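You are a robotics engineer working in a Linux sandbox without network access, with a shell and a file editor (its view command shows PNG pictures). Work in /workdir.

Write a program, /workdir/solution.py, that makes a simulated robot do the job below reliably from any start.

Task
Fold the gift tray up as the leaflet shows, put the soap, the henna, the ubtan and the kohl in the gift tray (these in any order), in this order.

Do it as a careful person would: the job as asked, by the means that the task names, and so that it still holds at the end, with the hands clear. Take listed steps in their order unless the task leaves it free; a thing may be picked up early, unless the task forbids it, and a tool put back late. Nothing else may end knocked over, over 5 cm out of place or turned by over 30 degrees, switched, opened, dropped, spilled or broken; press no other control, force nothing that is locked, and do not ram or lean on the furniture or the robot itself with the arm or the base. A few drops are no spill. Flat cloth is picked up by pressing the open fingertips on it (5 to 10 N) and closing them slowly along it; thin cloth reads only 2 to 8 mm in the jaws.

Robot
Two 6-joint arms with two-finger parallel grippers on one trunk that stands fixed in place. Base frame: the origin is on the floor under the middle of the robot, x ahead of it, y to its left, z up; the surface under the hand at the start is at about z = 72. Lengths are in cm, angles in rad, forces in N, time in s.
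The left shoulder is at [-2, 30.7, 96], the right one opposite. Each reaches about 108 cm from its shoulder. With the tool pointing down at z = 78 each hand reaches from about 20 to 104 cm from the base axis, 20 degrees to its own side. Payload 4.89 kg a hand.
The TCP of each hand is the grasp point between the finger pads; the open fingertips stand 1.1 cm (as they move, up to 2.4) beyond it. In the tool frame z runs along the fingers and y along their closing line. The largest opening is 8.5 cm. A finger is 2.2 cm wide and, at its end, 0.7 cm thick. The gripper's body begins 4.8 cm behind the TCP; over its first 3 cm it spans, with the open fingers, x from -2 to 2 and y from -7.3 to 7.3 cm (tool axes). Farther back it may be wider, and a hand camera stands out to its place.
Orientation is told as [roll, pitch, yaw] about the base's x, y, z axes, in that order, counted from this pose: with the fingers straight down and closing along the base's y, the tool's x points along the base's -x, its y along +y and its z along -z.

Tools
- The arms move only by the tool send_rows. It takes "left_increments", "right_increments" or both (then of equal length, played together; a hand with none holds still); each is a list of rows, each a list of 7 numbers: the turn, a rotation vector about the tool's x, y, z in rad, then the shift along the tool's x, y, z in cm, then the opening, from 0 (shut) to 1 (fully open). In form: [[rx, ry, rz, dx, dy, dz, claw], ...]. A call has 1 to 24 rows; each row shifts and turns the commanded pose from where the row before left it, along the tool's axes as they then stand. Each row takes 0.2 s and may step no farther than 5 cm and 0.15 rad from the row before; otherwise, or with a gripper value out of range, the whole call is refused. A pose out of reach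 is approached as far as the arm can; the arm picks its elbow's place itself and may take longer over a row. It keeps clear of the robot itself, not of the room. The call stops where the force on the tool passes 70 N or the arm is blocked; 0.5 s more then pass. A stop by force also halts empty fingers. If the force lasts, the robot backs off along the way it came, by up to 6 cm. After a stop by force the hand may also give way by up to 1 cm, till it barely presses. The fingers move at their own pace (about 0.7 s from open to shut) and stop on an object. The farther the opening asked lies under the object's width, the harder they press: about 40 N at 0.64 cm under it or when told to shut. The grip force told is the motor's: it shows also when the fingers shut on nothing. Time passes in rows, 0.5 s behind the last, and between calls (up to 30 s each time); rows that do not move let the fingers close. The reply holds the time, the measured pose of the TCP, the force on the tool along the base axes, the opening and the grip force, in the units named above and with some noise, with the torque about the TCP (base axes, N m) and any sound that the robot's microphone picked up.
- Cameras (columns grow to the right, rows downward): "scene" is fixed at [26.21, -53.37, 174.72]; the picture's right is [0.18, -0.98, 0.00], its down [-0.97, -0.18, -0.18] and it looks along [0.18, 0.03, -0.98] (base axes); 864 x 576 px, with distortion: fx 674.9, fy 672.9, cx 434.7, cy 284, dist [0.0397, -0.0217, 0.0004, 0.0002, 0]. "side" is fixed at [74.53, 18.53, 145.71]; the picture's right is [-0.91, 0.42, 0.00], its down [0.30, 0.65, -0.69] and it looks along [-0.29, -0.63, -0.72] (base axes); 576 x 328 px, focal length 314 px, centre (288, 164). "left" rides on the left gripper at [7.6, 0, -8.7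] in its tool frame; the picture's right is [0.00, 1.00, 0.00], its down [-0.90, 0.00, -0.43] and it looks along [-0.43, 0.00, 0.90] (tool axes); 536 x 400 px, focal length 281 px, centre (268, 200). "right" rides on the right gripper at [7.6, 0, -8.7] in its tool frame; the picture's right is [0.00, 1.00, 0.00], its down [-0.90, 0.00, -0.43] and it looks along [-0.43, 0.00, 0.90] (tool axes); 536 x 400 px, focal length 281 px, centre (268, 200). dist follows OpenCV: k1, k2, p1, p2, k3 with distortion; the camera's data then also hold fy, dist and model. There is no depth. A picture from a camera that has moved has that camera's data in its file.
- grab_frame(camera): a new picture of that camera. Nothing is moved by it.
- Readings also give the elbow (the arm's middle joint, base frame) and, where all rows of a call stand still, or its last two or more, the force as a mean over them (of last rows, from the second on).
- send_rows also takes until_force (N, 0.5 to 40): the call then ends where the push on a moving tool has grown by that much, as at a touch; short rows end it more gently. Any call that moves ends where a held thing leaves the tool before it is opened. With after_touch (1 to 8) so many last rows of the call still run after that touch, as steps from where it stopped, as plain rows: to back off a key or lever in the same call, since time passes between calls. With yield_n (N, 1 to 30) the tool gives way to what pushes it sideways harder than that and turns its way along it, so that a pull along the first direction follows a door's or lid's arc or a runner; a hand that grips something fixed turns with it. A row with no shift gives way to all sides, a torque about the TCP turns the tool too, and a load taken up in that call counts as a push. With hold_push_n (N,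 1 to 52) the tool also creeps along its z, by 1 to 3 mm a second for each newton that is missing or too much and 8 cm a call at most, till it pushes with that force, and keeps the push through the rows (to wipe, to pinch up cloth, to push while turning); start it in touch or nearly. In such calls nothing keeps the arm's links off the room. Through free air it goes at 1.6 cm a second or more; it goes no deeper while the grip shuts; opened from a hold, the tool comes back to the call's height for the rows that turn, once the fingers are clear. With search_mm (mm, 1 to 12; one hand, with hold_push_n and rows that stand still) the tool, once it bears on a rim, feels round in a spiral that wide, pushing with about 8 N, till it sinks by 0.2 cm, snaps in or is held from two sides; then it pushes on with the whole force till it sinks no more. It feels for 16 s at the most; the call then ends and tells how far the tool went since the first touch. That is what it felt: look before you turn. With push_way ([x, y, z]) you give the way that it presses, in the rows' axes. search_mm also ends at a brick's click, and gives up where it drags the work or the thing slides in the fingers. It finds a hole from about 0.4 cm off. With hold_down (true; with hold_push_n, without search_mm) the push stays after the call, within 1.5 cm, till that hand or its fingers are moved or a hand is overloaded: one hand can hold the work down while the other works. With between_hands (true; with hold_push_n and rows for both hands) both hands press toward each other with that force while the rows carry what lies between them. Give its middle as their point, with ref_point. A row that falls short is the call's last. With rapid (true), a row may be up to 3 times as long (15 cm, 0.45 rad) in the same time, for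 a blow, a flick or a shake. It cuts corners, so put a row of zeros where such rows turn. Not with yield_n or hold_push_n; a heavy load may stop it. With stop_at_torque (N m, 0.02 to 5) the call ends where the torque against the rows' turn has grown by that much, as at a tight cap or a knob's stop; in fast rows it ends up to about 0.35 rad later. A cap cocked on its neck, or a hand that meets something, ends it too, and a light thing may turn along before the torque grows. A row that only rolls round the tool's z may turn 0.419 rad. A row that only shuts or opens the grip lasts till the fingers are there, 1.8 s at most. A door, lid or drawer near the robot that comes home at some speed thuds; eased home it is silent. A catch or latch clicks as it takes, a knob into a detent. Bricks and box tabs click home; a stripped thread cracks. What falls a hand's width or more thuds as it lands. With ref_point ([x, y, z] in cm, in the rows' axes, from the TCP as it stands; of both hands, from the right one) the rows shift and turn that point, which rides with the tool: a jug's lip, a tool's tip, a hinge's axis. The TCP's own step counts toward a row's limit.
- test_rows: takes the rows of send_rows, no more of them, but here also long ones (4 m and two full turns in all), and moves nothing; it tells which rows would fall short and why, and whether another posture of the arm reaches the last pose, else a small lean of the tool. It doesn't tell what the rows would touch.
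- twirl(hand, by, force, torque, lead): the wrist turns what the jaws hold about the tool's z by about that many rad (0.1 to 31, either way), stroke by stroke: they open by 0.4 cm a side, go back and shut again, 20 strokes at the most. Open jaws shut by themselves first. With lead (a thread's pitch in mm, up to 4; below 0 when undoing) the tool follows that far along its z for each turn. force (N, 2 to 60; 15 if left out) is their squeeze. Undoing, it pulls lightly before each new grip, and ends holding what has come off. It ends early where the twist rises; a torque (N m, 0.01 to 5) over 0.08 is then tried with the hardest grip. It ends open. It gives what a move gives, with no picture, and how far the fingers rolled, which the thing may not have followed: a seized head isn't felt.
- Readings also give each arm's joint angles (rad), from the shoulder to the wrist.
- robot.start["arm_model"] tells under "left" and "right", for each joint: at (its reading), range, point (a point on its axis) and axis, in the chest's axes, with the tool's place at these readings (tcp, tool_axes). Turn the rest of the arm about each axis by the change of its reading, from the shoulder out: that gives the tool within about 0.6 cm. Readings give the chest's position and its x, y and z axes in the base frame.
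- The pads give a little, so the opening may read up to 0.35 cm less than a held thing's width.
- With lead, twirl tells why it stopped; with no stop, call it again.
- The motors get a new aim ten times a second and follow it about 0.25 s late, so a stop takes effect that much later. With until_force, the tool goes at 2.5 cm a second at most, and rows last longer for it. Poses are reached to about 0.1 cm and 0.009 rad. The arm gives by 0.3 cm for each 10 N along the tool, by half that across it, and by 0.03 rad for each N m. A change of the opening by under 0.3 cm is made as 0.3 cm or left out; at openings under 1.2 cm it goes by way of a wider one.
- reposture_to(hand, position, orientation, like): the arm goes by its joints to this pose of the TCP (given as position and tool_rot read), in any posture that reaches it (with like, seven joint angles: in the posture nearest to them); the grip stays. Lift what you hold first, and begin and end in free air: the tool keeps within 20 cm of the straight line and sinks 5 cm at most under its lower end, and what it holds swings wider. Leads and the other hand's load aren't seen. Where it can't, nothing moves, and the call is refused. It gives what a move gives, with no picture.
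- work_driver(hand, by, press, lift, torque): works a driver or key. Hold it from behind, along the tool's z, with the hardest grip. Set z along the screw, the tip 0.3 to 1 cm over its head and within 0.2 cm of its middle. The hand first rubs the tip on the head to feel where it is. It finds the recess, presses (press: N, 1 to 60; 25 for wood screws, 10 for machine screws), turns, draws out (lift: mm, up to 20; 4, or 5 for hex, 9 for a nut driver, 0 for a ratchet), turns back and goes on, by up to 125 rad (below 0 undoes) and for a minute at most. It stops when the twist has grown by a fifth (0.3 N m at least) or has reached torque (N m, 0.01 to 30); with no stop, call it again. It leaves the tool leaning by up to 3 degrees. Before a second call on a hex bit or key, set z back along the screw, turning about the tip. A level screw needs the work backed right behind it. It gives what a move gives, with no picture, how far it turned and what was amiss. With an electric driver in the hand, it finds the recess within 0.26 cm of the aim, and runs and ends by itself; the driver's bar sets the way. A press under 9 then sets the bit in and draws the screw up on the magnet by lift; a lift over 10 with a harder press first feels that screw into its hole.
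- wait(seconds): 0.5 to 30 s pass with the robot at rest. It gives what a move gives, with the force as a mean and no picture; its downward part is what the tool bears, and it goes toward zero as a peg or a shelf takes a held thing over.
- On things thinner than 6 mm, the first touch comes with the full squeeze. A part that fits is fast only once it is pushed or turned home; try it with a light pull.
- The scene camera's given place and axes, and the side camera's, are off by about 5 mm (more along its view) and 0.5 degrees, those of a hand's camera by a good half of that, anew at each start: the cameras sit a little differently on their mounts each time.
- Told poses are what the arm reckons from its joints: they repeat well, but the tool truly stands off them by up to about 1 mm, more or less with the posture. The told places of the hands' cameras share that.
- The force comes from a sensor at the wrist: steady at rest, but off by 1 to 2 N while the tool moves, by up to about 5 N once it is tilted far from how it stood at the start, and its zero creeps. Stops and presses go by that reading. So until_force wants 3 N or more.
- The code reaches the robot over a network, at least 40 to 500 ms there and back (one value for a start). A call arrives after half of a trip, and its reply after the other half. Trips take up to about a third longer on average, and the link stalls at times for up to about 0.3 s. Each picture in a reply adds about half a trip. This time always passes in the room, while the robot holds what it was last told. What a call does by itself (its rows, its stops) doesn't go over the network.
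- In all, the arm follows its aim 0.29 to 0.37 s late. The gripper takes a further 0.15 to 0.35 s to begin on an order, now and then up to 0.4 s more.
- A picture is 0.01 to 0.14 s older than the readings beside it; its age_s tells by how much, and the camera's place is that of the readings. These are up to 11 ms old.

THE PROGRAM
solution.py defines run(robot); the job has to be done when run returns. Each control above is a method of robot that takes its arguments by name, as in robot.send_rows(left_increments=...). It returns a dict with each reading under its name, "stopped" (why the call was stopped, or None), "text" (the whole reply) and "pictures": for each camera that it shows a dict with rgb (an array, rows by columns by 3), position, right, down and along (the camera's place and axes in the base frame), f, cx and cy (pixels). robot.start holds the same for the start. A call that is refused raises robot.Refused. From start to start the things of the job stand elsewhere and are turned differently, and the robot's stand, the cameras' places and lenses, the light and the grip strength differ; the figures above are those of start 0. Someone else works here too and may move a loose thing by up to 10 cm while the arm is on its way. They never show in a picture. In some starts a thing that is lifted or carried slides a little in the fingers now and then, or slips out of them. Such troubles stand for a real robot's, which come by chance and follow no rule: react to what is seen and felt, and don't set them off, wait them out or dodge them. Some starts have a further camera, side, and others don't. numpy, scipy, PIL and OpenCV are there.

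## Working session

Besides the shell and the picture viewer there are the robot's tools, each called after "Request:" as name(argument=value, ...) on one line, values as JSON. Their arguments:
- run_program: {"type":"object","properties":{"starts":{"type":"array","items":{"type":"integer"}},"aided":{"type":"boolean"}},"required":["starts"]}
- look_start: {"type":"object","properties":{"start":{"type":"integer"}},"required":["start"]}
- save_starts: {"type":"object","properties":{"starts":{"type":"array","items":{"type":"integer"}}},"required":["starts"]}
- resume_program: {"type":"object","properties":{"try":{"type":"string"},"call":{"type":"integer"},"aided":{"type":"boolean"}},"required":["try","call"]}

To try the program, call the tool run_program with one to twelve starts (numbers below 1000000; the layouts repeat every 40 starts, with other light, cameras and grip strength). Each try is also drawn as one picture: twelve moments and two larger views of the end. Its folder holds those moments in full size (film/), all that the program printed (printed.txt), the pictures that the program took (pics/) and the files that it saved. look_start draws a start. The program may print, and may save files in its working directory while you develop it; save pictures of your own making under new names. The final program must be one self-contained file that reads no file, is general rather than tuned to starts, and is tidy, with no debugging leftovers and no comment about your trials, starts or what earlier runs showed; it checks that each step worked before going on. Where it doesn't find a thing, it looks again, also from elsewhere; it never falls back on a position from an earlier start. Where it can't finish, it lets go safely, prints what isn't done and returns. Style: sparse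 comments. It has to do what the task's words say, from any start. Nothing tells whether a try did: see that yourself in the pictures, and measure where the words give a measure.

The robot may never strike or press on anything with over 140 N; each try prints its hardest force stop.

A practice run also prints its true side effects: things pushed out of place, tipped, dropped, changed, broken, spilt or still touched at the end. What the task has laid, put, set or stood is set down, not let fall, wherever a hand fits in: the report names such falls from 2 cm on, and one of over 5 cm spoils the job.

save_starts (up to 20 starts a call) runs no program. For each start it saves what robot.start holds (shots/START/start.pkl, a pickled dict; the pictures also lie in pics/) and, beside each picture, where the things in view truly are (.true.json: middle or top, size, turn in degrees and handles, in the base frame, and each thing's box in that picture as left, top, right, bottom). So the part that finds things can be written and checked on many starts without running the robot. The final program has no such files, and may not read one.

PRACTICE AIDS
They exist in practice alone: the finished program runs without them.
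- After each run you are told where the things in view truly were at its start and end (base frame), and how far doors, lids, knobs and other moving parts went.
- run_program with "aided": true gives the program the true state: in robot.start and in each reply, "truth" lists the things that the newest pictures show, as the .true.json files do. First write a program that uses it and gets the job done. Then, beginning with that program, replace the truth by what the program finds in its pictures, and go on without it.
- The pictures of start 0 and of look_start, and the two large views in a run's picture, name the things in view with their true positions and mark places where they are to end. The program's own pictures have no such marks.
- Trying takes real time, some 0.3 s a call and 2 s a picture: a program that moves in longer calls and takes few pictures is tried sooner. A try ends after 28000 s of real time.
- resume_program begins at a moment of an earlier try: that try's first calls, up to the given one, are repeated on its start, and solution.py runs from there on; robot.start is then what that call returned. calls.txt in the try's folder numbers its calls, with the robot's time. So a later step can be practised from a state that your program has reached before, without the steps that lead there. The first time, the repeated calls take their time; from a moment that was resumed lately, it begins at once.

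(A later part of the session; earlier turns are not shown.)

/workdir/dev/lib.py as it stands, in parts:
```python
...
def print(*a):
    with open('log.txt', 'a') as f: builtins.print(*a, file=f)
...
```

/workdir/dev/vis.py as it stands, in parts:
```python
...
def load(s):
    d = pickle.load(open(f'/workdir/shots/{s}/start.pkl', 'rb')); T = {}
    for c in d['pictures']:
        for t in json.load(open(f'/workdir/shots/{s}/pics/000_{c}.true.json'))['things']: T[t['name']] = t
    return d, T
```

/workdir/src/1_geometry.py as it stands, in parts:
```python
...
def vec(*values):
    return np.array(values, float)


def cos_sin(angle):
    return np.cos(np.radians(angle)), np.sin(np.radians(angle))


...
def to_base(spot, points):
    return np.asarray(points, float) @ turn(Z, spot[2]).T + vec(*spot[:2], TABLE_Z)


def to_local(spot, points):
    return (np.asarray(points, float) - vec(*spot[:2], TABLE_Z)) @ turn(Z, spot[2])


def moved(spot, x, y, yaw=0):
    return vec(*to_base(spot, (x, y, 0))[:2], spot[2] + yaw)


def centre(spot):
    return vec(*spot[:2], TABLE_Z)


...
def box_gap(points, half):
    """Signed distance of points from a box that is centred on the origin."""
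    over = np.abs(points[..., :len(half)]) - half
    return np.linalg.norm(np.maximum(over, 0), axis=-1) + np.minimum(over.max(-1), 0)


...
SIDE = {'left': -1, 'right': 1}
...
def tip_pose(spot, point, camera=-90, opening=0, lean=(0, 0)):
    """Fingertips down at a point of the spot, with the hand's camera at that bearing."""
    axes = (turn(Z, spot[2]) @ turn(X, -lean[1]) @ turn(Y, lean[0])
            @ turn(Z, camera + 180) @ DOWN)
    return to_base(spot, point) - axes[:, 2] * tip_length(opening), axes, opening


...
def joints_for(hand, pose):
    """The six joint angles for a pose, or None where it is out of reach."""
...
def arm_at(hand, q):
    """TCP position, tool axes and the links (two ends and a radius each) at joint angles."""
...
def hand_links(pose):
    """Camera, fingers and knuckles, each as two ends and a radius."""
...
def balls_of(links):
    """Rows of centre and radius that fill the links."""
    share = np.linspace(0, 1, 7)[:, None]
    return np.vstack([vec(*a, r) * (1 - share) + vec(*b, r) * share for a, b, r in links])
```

View /workdir/pics/a.png

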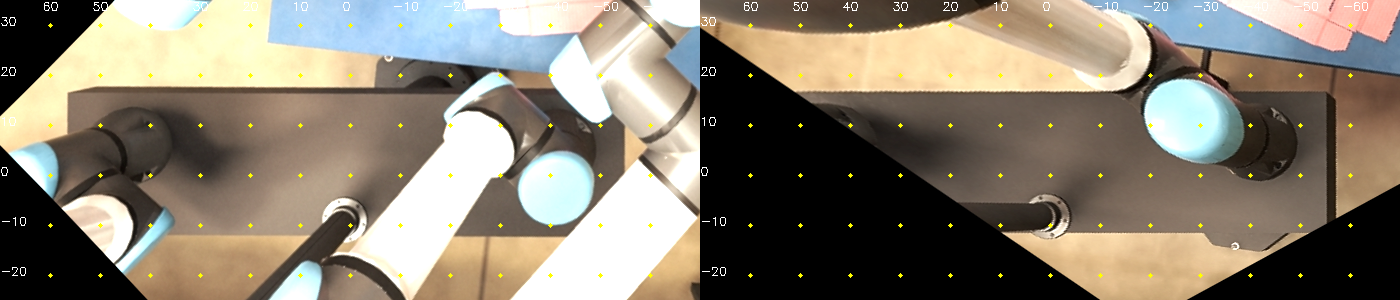

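```bash
cd /workdir && cat > dev/p1.py <<'EOF'
import sys,pickle,time
exec(open('/workdir/src/1_geometry.py').read())
np.set_printoptions(precision=1,suppress=True,linewidth=200)
LAY=pickle.load(open('/workdir/dev/layouts.pkl','rb'))
def leaflet_gap(leaf,P):
    x,y,z=to_local(leaf,P).T
    face=np.maximum.reduce([-(y+9.6)*.885+z*.465,(y-9.6)*.98+z*.18,z-27]); side=abs(x)-21
    return np.where((face>0)&(side>0),np.hypot(face,side),np.maximum(face,side))
def keys(spot,h,walls):
    k=SIDE[h]; own=-90+90*k; P=lambda *a,**kw:tip_pose(spot,*a,**kw); L=[]
    for sy in (-1,1):
        L+=[P((k*13,sy*10.9,2.5),lean=(-k*8,sy*5)),P((k*14,sy*3.4,2.5),lean=(k*10,sy*3.5)),P((k*7.3,sy*3.1,2.5),lean=(k*5.5,-sy*6))]
        if walls==h: L+=[P((3.5*k,sy*9.6,0),own,8.5,(0,sy*2.8)),P((5*k,sy*14.8,0)),P((5*k,sy*3.7,2.5))]
        else: L+=[P((4.5*k,sy*1.8,0),lean=(25*k,0))]
    L+=[P((4*k,0,0),lean=(15*k,0)),P((k*20.6,0,0),-90,8.5),P((k*26,0,0),own),P((k*12,0,10.6),own),P((k*8,0,7),own),P((k*8,0,14))]
    return L
def rate(spot,leaf,walls):
    g=t=99; lo=9; hi=0
    for h in SIDE:
        for p in keys(spot,h,walls):
            q=joints_for(h,p)
            if q is None: return None
            B=balls_of(arm_at(h,q)[2][3:]+hand_links(p))
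            g=min(g,(leaflet_gap(leaf,B[:,:3])-B[:,3]).min()); t=min(t,(box_gap(B[:,:3]-(2.25,0,75),(14.25,55.5,4.7))-B[:,3]).min()); lo=min(lo,q[2]); hi=max(hi,q[2])
    return g,t,lo,hi
for s in map(int,sys.argv[1:]):
    table,blank,leaf,goods=LAY[s]; res=[]
    for x in range(-34,1,4):
        for yaw in (-20,-10,0,10,20):
            c,n=cos_sin(yaw); d=14.7*c-3.5*n+.7
            spot=moved(table,x,-29.6+d,yaw); r=rate(spot,leaf,'right')
            if r: res.append((min(r[0],4)+min(r[1],6)*.5+5*min(r[2],.9)-5*max(r[3],2.4)+x*.02-abs(yaw)*.01,x,yaw,*r))
    res.sort(reverse=True); ok=[r for r in res if r[3]>1.5 and r[4]>3 and r[5]>.55]
    print(s,'blank',to_local(table,centre(blank))[0].round(),'best',vec(*res[0][1:]) if res else None,'rightmost ok',vec(*max(ok,key=lambda r:r[1])[1:]) if ok else None)
EOF
(python dev/p1.py $(seq 0 14) > /tmp/a.txt & python dev/p1.py $(seq 15 29) > /tmp/b.txt; wait; cat /tmp/a.txt /tmp/b.txt)
```

```text
0 blank -8.0 best [-34.    0.   11.6   6.2   1.6   2.6] rightmost ok [-26.    0.    7.8   6.3   1.4   2.7]
1 blank 2.0 best [-34.    0.   12.4   6.9   1.6   2.5] rightmost ok [-22.    0.    6.7   7.2   1.3   2.7]
2 blank 4.0 best [-34.   20.    2.8   3.2   1.9   2.6] rightmost ok [-30.   20.    2.4   3.2   1.9   2.7]
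3 blank 2.0 best [-2.   0.   6.7 26.   1.   2. ] rightmost ok [-2.   0.   6.7 26.   1.   2. ]
4 blank 2.0 best None rightmost ok None
5 blank -2.0 best [-34.    0.    7.    8.3   1.4   2.6] rightmost ok [-10.   20.    6.    9.    0.7   2.6]
6 blank 8.0 best [-6.   0.   7.2 27.9  0.9  2. ] rightmost ok [-2.   0.   7.2 30.2  0.7  1.9]
7 blank -2.0 best [-34.    0.    7.3  10.6   1.5   2.5] rightmost ok [-2.  20.   6.7 11.   0.7  2.6]
8 blank 5.0 best [-2.  20.   1.4  9.   0.9  2.7] rightmost ok None
9 blank 2.0 best [-34.    0.    9.1   4.1   1.6   2.6] rightmost ok [-30.    0.    7.2   3.9   1.5   2.7]
10 blank -3.0 best [-34.    0.   11.    4.9   1.4   2.7] rightmost ok [-34.    0.   11.    4.9   1.4   2.7]
11 blank 3.0 best None rightmost ok None
12 blank -1.0 best None rightmost ok None
13 blank -0.0 best [-2.  20.   4.7  9.3  1.3  2.3] rightmost ok [-2.  20.   4.7  9.3  1.3  2.3]
14 blank -1.0 best [-2.   0.   4.1 12.3  1.4  2.4] rightmost ok [-2.   0.   4.1 12.3  1.4  2.4]
15 blank 4.0 best [-2.  20.   7.2  6.   1.5  2.5] rightmost ok [-2.  20.   7.2  6.   1.5  2.5]
16 blank 9.0 best [-6.  20.   3.  15.5  0.9  2.4] rightmost ok [-2.  20.   3.5 16.3  0.7  2.4]
17 blank -6.0 best [-2.  20.   8.1  7.4  1.   2.7] rightmost ok [-2.  20.   8.1  7.4  1.   2.7]
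18 blank -13.0 best None rightmost ok None
19 blank 1.0 best None rightmost ok None
20 blank -7.0 best None rightmost ok None
21 blank 2.0 best [-14.    0.    5.5   6.1   1.7   2.6] rightmost ok [-2.  20.   6.1  6.5  1.5  2.7]
22 blank -0.0 best [-2.   0.   6.7 15.8  1.3  2.4] rightmost ok [-2.   0.   6.7 15.8  1.3  2.4]
23 blank 1.0 best [-34.    0.    7.1   6.6   1.4   2.7] rightmost ok [-30.    0.    4.9   6.6   1.3   2.7]
24 blank 2.0 best [-30.    0.    5.    4.1   1.8   2.5] rightmost ok [-18.   10.    5.1   5.5   1.7   2.7]
25 blank -4.0 best None rightmost ok None
26 blank 6.0 best [-2.  20.   4.9  8.8  0.9  2.6] rightmost ok [-2.  20.   4.9  8.8  0.9  2.6]
27 blank -3.0 best [-34.  -10.    6.9   2.6   1.8   2.7] rightmost ok None
28 blank -4.0 best [-30.   10.    9.1   4.2   1.9   2.7] rightmost ok [-30.   10.    9.1   4.2   1.9   2.7]
29 blank -4.0 best [-2.   0.   5.4 25.1  1.   2.1] rightmost ok [-2.   0.   5.4 25.1  1.   2.1]
```

```bash
cd /workdir && python - <<'EOF'
s=open('dev/p1.py').read()
s=s[:s.index("for s in map(int")]+'''JOINT_RANGE[1,2]=2.76
for s in map(int,sys.argv[1:]):
  table,blank,leaf,goods=LAY[s]; msg=''
  for walls in ('right','left'):
    res=[]
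    for x in range(-35,6,5):
        for yaw in (-20,-10,0,10,20,30,40):
          for dd in (0,2,4,6,9,12):
            c,n=cos_sin(yaw); d=max(14.7*c-3.5*n*SIDE[walls],26*abs(n))+.7+dd
            spot=moved(table,x,-29.6+d,yaw)
            if leaflet_gap(leaf,to_base(spot,[(x_,13,0) for x_ in range(-15,16,3)]+[(24,6.3,0),(-24,6.3,0)])).min()<1: continue
            r=rate(spot,leaf,walls)
            if r: res.append((min(r[0]/3,r[1]/4,(r[2]-.3)/.5,(2.78-r[3])/.25,1)+x*.002-abs(yaw)*.001-dd*.001,x,yaw,dd,*r[:3],r[3]*10))
    res.sort(reverse=True); msg+=f'{walls} {vec(*res[0]) if res else None} '
  print(s,msg)
'''
open('dev/p1.py','w').write(s)
EOF
(python dev/p1.py 0 2 4 5 6 8 9 10 11 > /tmp/a.txt & python dev/p1.py 12 16 17 18 19 20 23 25 27 28 > /tmp/b.txt; wait; cat /tmp/a.txt /tmp/b.txt)
```

```text
0 right [  0.9 -30.    0.    6.    5.2  11.5   1.3  25.1] left [  0.9 -30.    0.    6.    5.2  11.3   1.1  25.1] 
2 right [  0.6 -35.    0.    0.    2.7   2.9   1.8  25.8] left [  0.7 -35.    0.    0.    3.8   2.9   1.7  25.8] 
4 right [  0.7 -35.    0.    6.    2.3   4.4   1.6  25.9] left [  0.7 -35.    0.    6.    5.7   5.1   1.5  25.9] 
5 right [  0.9 -35.    0.    4.    5.   11.8   1.4  25.2] left [  0.9 -20.   20.    2.    4.1  11.3   0.9  24.9] 
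6 right [ 1.  -5.   0.   0.   7.2 28.5  0.9 19.4] left [  1.  -10.    0.    0.    7.2  25.6   0.9  19. ] 
8 right [ 0.5  0.  20.   0.   1.9  9.1  0.8 26.4] left [ -2.8 -35.   40.   12.   -8.2  18.9   1.   22.7] 
9 right [  0.9 -35.    0.    6.    4.6   8.9   1.4  25. ] left [  0.9 -35.    0.    6.    4.6   9.4   1.3  25. ] 
10 right [  0.9 -35.    0.    9.    4.5  12.7   1.1  24.8] left [  0.9 -35.    0.    9.    4.5  14.    0.9  24.8] 
11 right [ -0.2 -35.  -10.    4.   -0.3   5.    1.3  27.2] left [  0.1 -35.    0.    4.    3.1   5.3   1.2  27.4] 
12 right [  0.7 -35.    0.   12.    3.    9.4   1.3  25.8] left [  0.7 -35.    0.   12.    3.    9.7   1.1  25.8] 
16 right [ 1.  -5.  20.   0.   3.1 15.7  0.8 24.3] left [  0.9 -35.    0.    0.    4.4  10.8   1.5  23.6] 
17 right [ 0.9 -5.  40.   0.   3.6  6.5  0.9 24.8] left [ 1.  -5.  20.   2.   6.3 10.2  0.9 25. ] 
18 right [  0.6 -35.    0.    6.    3.3   9.7   1.   26.1] left [  0.6 -35.    0.    6.    3.6  11.4   0.8  26.1] 
19 right [  0.4 -35.  -10.    9.    3.    7.1   1.2  26.5] left [  0.6 -35.  -10.   12.    3.5  10.2   0.9  26. ] 
20 right [  0.9 -35.  -10.    9.    3.2   8.5   1.5  25.1] left [  0.9 -35.   20.    6.    4.1   6.4   1.7  25.3] 
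23 right [  0.9 -35.    0.    6.    3.1  12.    1.3  25. ] left [  0.9 -35.    0.    6.    3.8  12.    1.1  25. ] 
25 right [  0.8 -35.  -10.    9.    4.7  11.8   0.9  25.5] left [  0.9 -35.   10.    9.    3.6  11.9   1.   25.3] 
27 right [ 0.6  0.  20.   6.   2.3  8.5  0.6 26.1] left [  0.9 -35.  -10.    9.    3.    6.2   1.5  25.3] 
28 right [  0.9 -35.    0.    6.    6.    7.    1.7  24.9] left [ 1.  -5.  20.   2.   4.8  8.6  0.9 25.3] 
```

```bash
cd /workdir && python - <<'EOF'
s=open('dev/p1.py').read()
s=s[:s.index("def keys")]+'''JOINT_RANGE[1,2]=2.76
def keys(spot,h,stage):
    k=SIDE[h]; g=OTHER[h]; own=-90+90*k; P=lambda *a,**kw:tip_pose(spot,*a,**kw); L=[]
    for sy in (-1,1):
        if stage=='W':
            L+=[(h,p) for p in (P((3.5*k,sy*9.6,0),own,8.5,(0,sy*2.8)),P((5*k,sy*14.8,0)))]+[(g,P((-4.5*k,sy*1.8,0),lean=(-25*k,0)))]
        else: L+=[(h,p) for p in (P((k*13,sy*10.9,2.5),lean=(-k*8,sy*5)),P((k*14,sy*3.4,2.5),lean=(k*10,sy*3.5)),P((k*7.3,sy*3.1,2.5),lean=(k*5.5,-sy*6)))]
    if stage=='E': L+=[(g,P((-4*k,0,0),lean=(-15*k,0)))]+[(h,p) for p in (P((k*20.6,0,0),-90,8.5),P((k*26,0,0),own),P((k*8,0,7),own))]
    return L
def rate(spot,leaf,h,stage,floor):
    K=keys(spot,h,stage); Q=[]; sc=1; g=t=99
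    for a,p in K:
        q=joints_for(a,p)
        if q is None: return None
        Q.append(q); sc=min(sc,(q[2]-.3)/.5,(2.78-q[2])/.25)
        if sc<floor: return None
    for (a,p),q in zip(K,Q):
        B=balls_of(arm_at(a,q)[2][3:]+hand_links(p))
        g=min(g,(leaflet_gap(leaf,B[:,:3])-B[:,3]).min()); t=min(t,(box_gap(B[:,:3]-(2.25,0,75),(14.25,55.5,4.7))-B[:,3]).min())
        sc=min(sc,g/3,t/4)
        if sc<floor: return None
    return sc,g,t,min(q[2] for q in Q),10*max(q[2] for q in Q)
for s in map(int,sys.argv[1:]):
  table,blank,leaf,goods=LAY[s]; msg=''
  for stage,h in product('WE',('right','left')):
    best=(-1,)
    for x in (0,-5,5,-10,10,-15,-20,-25,-30,-35):
        for yaw in (0,-10,10,-20,20,30,45,60):
          for dd in (0,2,4,6,9,12,16):
            c,n=cos_sin(yaw); d=(14.7*c-3.5*n*SIDE[h] if stage=='W' else max(-26*n*SIDE[h],7*c+11*abs(n)+1))+.7+dd
            spot=moved(table,x,-29.6+d,yaw); pen=abs(x)*.004+abs(yaw)*.001+dd*.001
            if 1-pen<best[0] or leaflet_gap(leaf,to_base(spot,[(x_,13 if stage=='W' else 7,0) for x_ in range(-15,16,3)]+[(24,6.3,0),(-24,6.3,0)])).min()<1: continue
            r=rate(spot,leaf,h,stage,best[0]+pen)
            if r: best=(r[0]-pen,r[0],x,yaw,d,*r[1:])
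    msg+=f'{stage}{h[0]} {" ".join("%.3g"%round(v,1) for v in best[1:])} | '
  print(s,msg)
'''
open('dev/p2.py','w').write(s)
EOF
(python dev/p2.py 0 2 4 5 6 8 9 10 11 > /tmp/a.txt & python dev/p2.py 12 16 17 18 19 20 23 25 27 28 > /tmp/b.txt; wait; cat /tmp/a.txt /tmp/b.txt)
```

```text
0 Wr 1 -30 0 21.4 6.2 11.5 1.7 24.9 | Wl 1 -10 20 15.7 8.2 6.6 0.8 22.7 | Er 1 0 30 13.3 4.9 15.5 0.9 25.3 | El 1 -5 10 10.5 17.1 5.2 0.9 24.7 | 
2 Wr 1 -35 60 14 11.7 7.1 1.7 25.2 | Wl 1 -35 -10 16.6 8 4.1 1.6 24.9 | Er 0.8 10 30 15.3 3.1 11.5 0.7 25.8 | El 1 0 10 16.5 5.6 5.1 0.9 24.9 | 
4 Wr 1 -30 -20 21.7 3.1 4.6 1.8 25.1 | Wl 1 -35 0 21.4 8.5 5.1 1.5 24.8 | Er 1 -35 -10 26.5 3.2 10 1.8 25.3 | El 1 0 20 21 10.3 4.4 0.8 24.8 | 
5 Wr 1 -5 20 15.3 4 15.1 0.9 25.2 | Wl 1 -20 10 15.8 6.7 9 0.9 22.4 | Er 1 -10 10 16.5 6.1 16.2 0.9 25.1 | El 1 -15 0 8.7 16.5 6.5 0.9 24.7 | 
6 Wr 1 0 0 15.4 7.2 34.5 0.8 18.4 | Wl 1 -10 0 15.4 7.2 28.8 0.9 14.5 | Er 1 0 0 8.7 17.7 33 0.9 18.6 | El 1 -5 0 8.7 17.7 24.6 1 17.2 | 
8 Wr 1 5 60 5 10.9 9 0.8 25.3 | Wl  | Er 1 0 10 16.5 5.1 16.1 0.9 25.2 | El 1 -5 0 8.7 6.7 6.8 0.9 24.7 | 
9 Wr 1 -35 0 17.4 8.3 5.5 1.9 25.3 | Wl 1 -10 20 17.7 4.5 4.5 0.9 23.7 | Er 0.9 0 45 14.4 3.4 11.6 1 25.5 | El 1 0 20 12 16.3 4.2 0.8 25 | 
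10 Wr 1 -35 0 21.4 7.9 9.9 1.7 25 | Wl 1 -15 20 17.7 8.1 4.5 0.8 24.1 | Er 1 -25 -20 28 3.7 15.7 1.1 25.3 | El 1 -5 30 13.7 18.3 4.3 0.9 24.6 | 
11 Wr 0.5 0 45 12.6 5.8 4.5 0.7 26.7 | Wl 1 -35 0 19.4 3.1 5.3 1.2 25.3 | Er 0.6 -5 30 15.3 3.1 10.5 0.8 26.4 | El 1 -10 20 14 12.8 4.2 0.9 25.2 | 
12 Wr 1 -35 -20 24.7 5.5 7 1.7 25.3 | Wl 1 -20 10 21.8 6.3 4.2 0.9 24.7 | Er 0.7 0 30 17.3 4.9 10.4 0.7 25.9 | El 1 -5 20 16 15.4 4.2 0.8 24.9 | 
16 Wr 1 0 0 15.4 3.3 18.4 0.9 24.4 | Wl 1 -35 0 15.4 5.1 10.8 1.5 21.1 | Er 1 0 0 8.7 14.7 16.2 0.9 25.2 | El 1 -5 10 10.5 11.1 13.3 0.9 21.1 | 
17 Wr 1 0 30 17.7 4.5 16 1.2 24.9 | Wl 1 -5 10 15.8 7.6 7.7 0.8 22.5 | Er 1 0 0 20.7 7.1 16.9 1 25.1 | El 1 0 0 8.7 17.4 5.5 0.9 24.6 | 
18 Wr 1 -35 -20 17.7 5.2 8 1.5 25.1 | Wl 1 -30 10 17.8 11.2 6.4 1 25.3 | Er 0.7 -35 -10 22.5 4.5 11.8 1.4 26 | El 1 -20 20 16 14.5 5.6 1.1 25.3 | 
19 Wr 0.8 -35 -20 21.7 4.4 5.2 1.7 25.7 | Wl 1 -30 10 21.8 11 4.5 1.2 25.2 | Er 0.7 -35 -10 26.5 3.6 10.1 1.6 26 | El 1 -10 20 21 11.3 4.7 0.8 24.7 | 
20 Wr 1 -35 -10 24.8 3.2 8.5 1.8 24.8 | Wl 1 -10 10 15.8 6.2 4.4 0.8 23.5 | Er 1 0 30 13.3 4.4 14.1 0.8 24.8 | El 1 -5 0 10.7 14.3 4.5 0.8 25.2 | 
23 Wr 0.9 0 30 15.7 4.4 13.7 0.8 25.5 | Wl 1 -15 20 15.7 6.6 6.6 0.8 22.8 | Er 1 -5 30 15.3 5.5 16 0.8 25 | El 1 -10 10 10.5 15.6 5.3 0.8 24.8 | 
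25 Wr 1 -35 0 27.4 5.4 14.4 1.5 24.7 | Wl 1 -20 20 17.7 10.5 4.7 0.9 23.9 | Er 1 -30 -20 28 3.3 15.4 1.2 25.2 | El 1 -10 20 12 18.6 4.2 0.9 25.2 | 
27 Wr 0.9 5 45 12.6 9.5 9.6 0.7 25.2 | Wl 1 -10 0 17.4 4.6 4.4 0.8 24.4 | Er 1 0 10 22.5 3.1 16.3 0.9 24.9 | El 1 0 10 10.5 17 4.3 0.9 24.6 | 
28 Wr 1 5 20 17.3 3.1 14.8 1 25.3 | Wl 1 -5 10 15.8 6.9 6.1 0.9 22.8 | Er 1 0 10 19.5 4.4 16.4 1 25 | El 1 0 0 8.7 16.8 4.6 0.9 24.9 | 
```

```bash
cd /workdir
cat > dev/pack.py <<'EOF'
import numpy as np
from scipy.optimize import minimize
G=[(7.5,4.8,0),(8,5,0),(4.8,4.8,1),(4,4,1)]
def rect(c,t,a,b):
    R=np.array([[np.cos(t),np.sin(t)],[-np.sin(t),np.cos(t)]]); return ('r',c,R,np.array([a,b]))
def gap(A,B):
    if A[0]=='c' and B[0]=='c': return np.linalg.norm(A[1]-B[1])-A[2]-B[2]
    if A[0]=='c': A,B=B,A
    if B[0]=='c':
        o=abs(A[2]@(B[1]-A[1]))-A[3]; return np.linalg.norm(np.maximum(o,0))+min(o.max(),0)-B[2]
    ax=np.vstack([A[2],B[2]]); return (abs(ax@(B[1]-A[1]))-abs(ax@A[2].T)@A[3]-abs(ax@B[2].T)@B[3]).max()
def wall(A): return list(np.array([10,6.55])-abs(A[1])-(A[2] if A[0]=='c' else abs(A[2].T)@A[3]))
def cons(x,order):
    out=[];S=[]
    for i in order:
        l,w,j=G[i]; c=x[3*i:3*i+2]; t=x[3*i+2]
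        A=('c',c,w/2) if j else rect(c,t,l/2,w/2); F=rect(c,t,1.1,w/2+1.3)
        out+=wall(A)+wall(rect(c,t,1.6,w/2+3.6))
        for B in S: out+=[gap(A,B),gap(F,B)]
        S.append(A)
    return np.array(out)-x[-1]
rng=np.random.default_rng(0); res=[]
for k in range(500):
    order=rng.permutation(4); x0=np.r_[(rng.uniform(-1,1,(4,3))*[7,4,1.6]).ravel(),-3]
    r=minimize(lambda x:-x[-1],x0,constraints=dict(type='ineq',fun=cons,args=(order,)),method='SLSQP',options=dict(maxiter=40))
    res.append((r.x[-1]+cons(r.x,order).min(),order.tolist(),(r.x[:-1].reshape(4,3)*[1,1,57.3]).round(1).tolist()))
for r in sorted(res,reverse=True)[:4]: print(r)
EOF
timeout 500 python dev/pack.py
```

```text
(np.float64(0.48055200035301926), [3, 0, 2, 1], [[5.1, 0.1, 149.3], [-4.8, -0.1, 33.7], [0.9, -3.7, -97.8], [0.2, 4.1, 91.3]])
(np.float64(0.47745575438528354), [3, 0, 2, 1], [[5.1, -0.1, 29.7], [-4.8, -0.0, 31.8], [1.0, 3.7, -82.2], [0.2, -4.1, 93.0]])
(np.float64(0.47097494115515115), [3, 1, 2, 0], [[-5.1, 0.0, -27.0], [4.8, 0.1, -33.7], [0.5, -3.7, 82.2], [-0.3, 4.1, -89.9]])
(np.float64(0.4632369787568922), [3, 1, 0, 2], [[-5.1, -0.1, 149.2], [4.8, -0.0, -146.3], [0.3, 3.7, -82.2], [-0.2, -4.1, -85.9]])
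```

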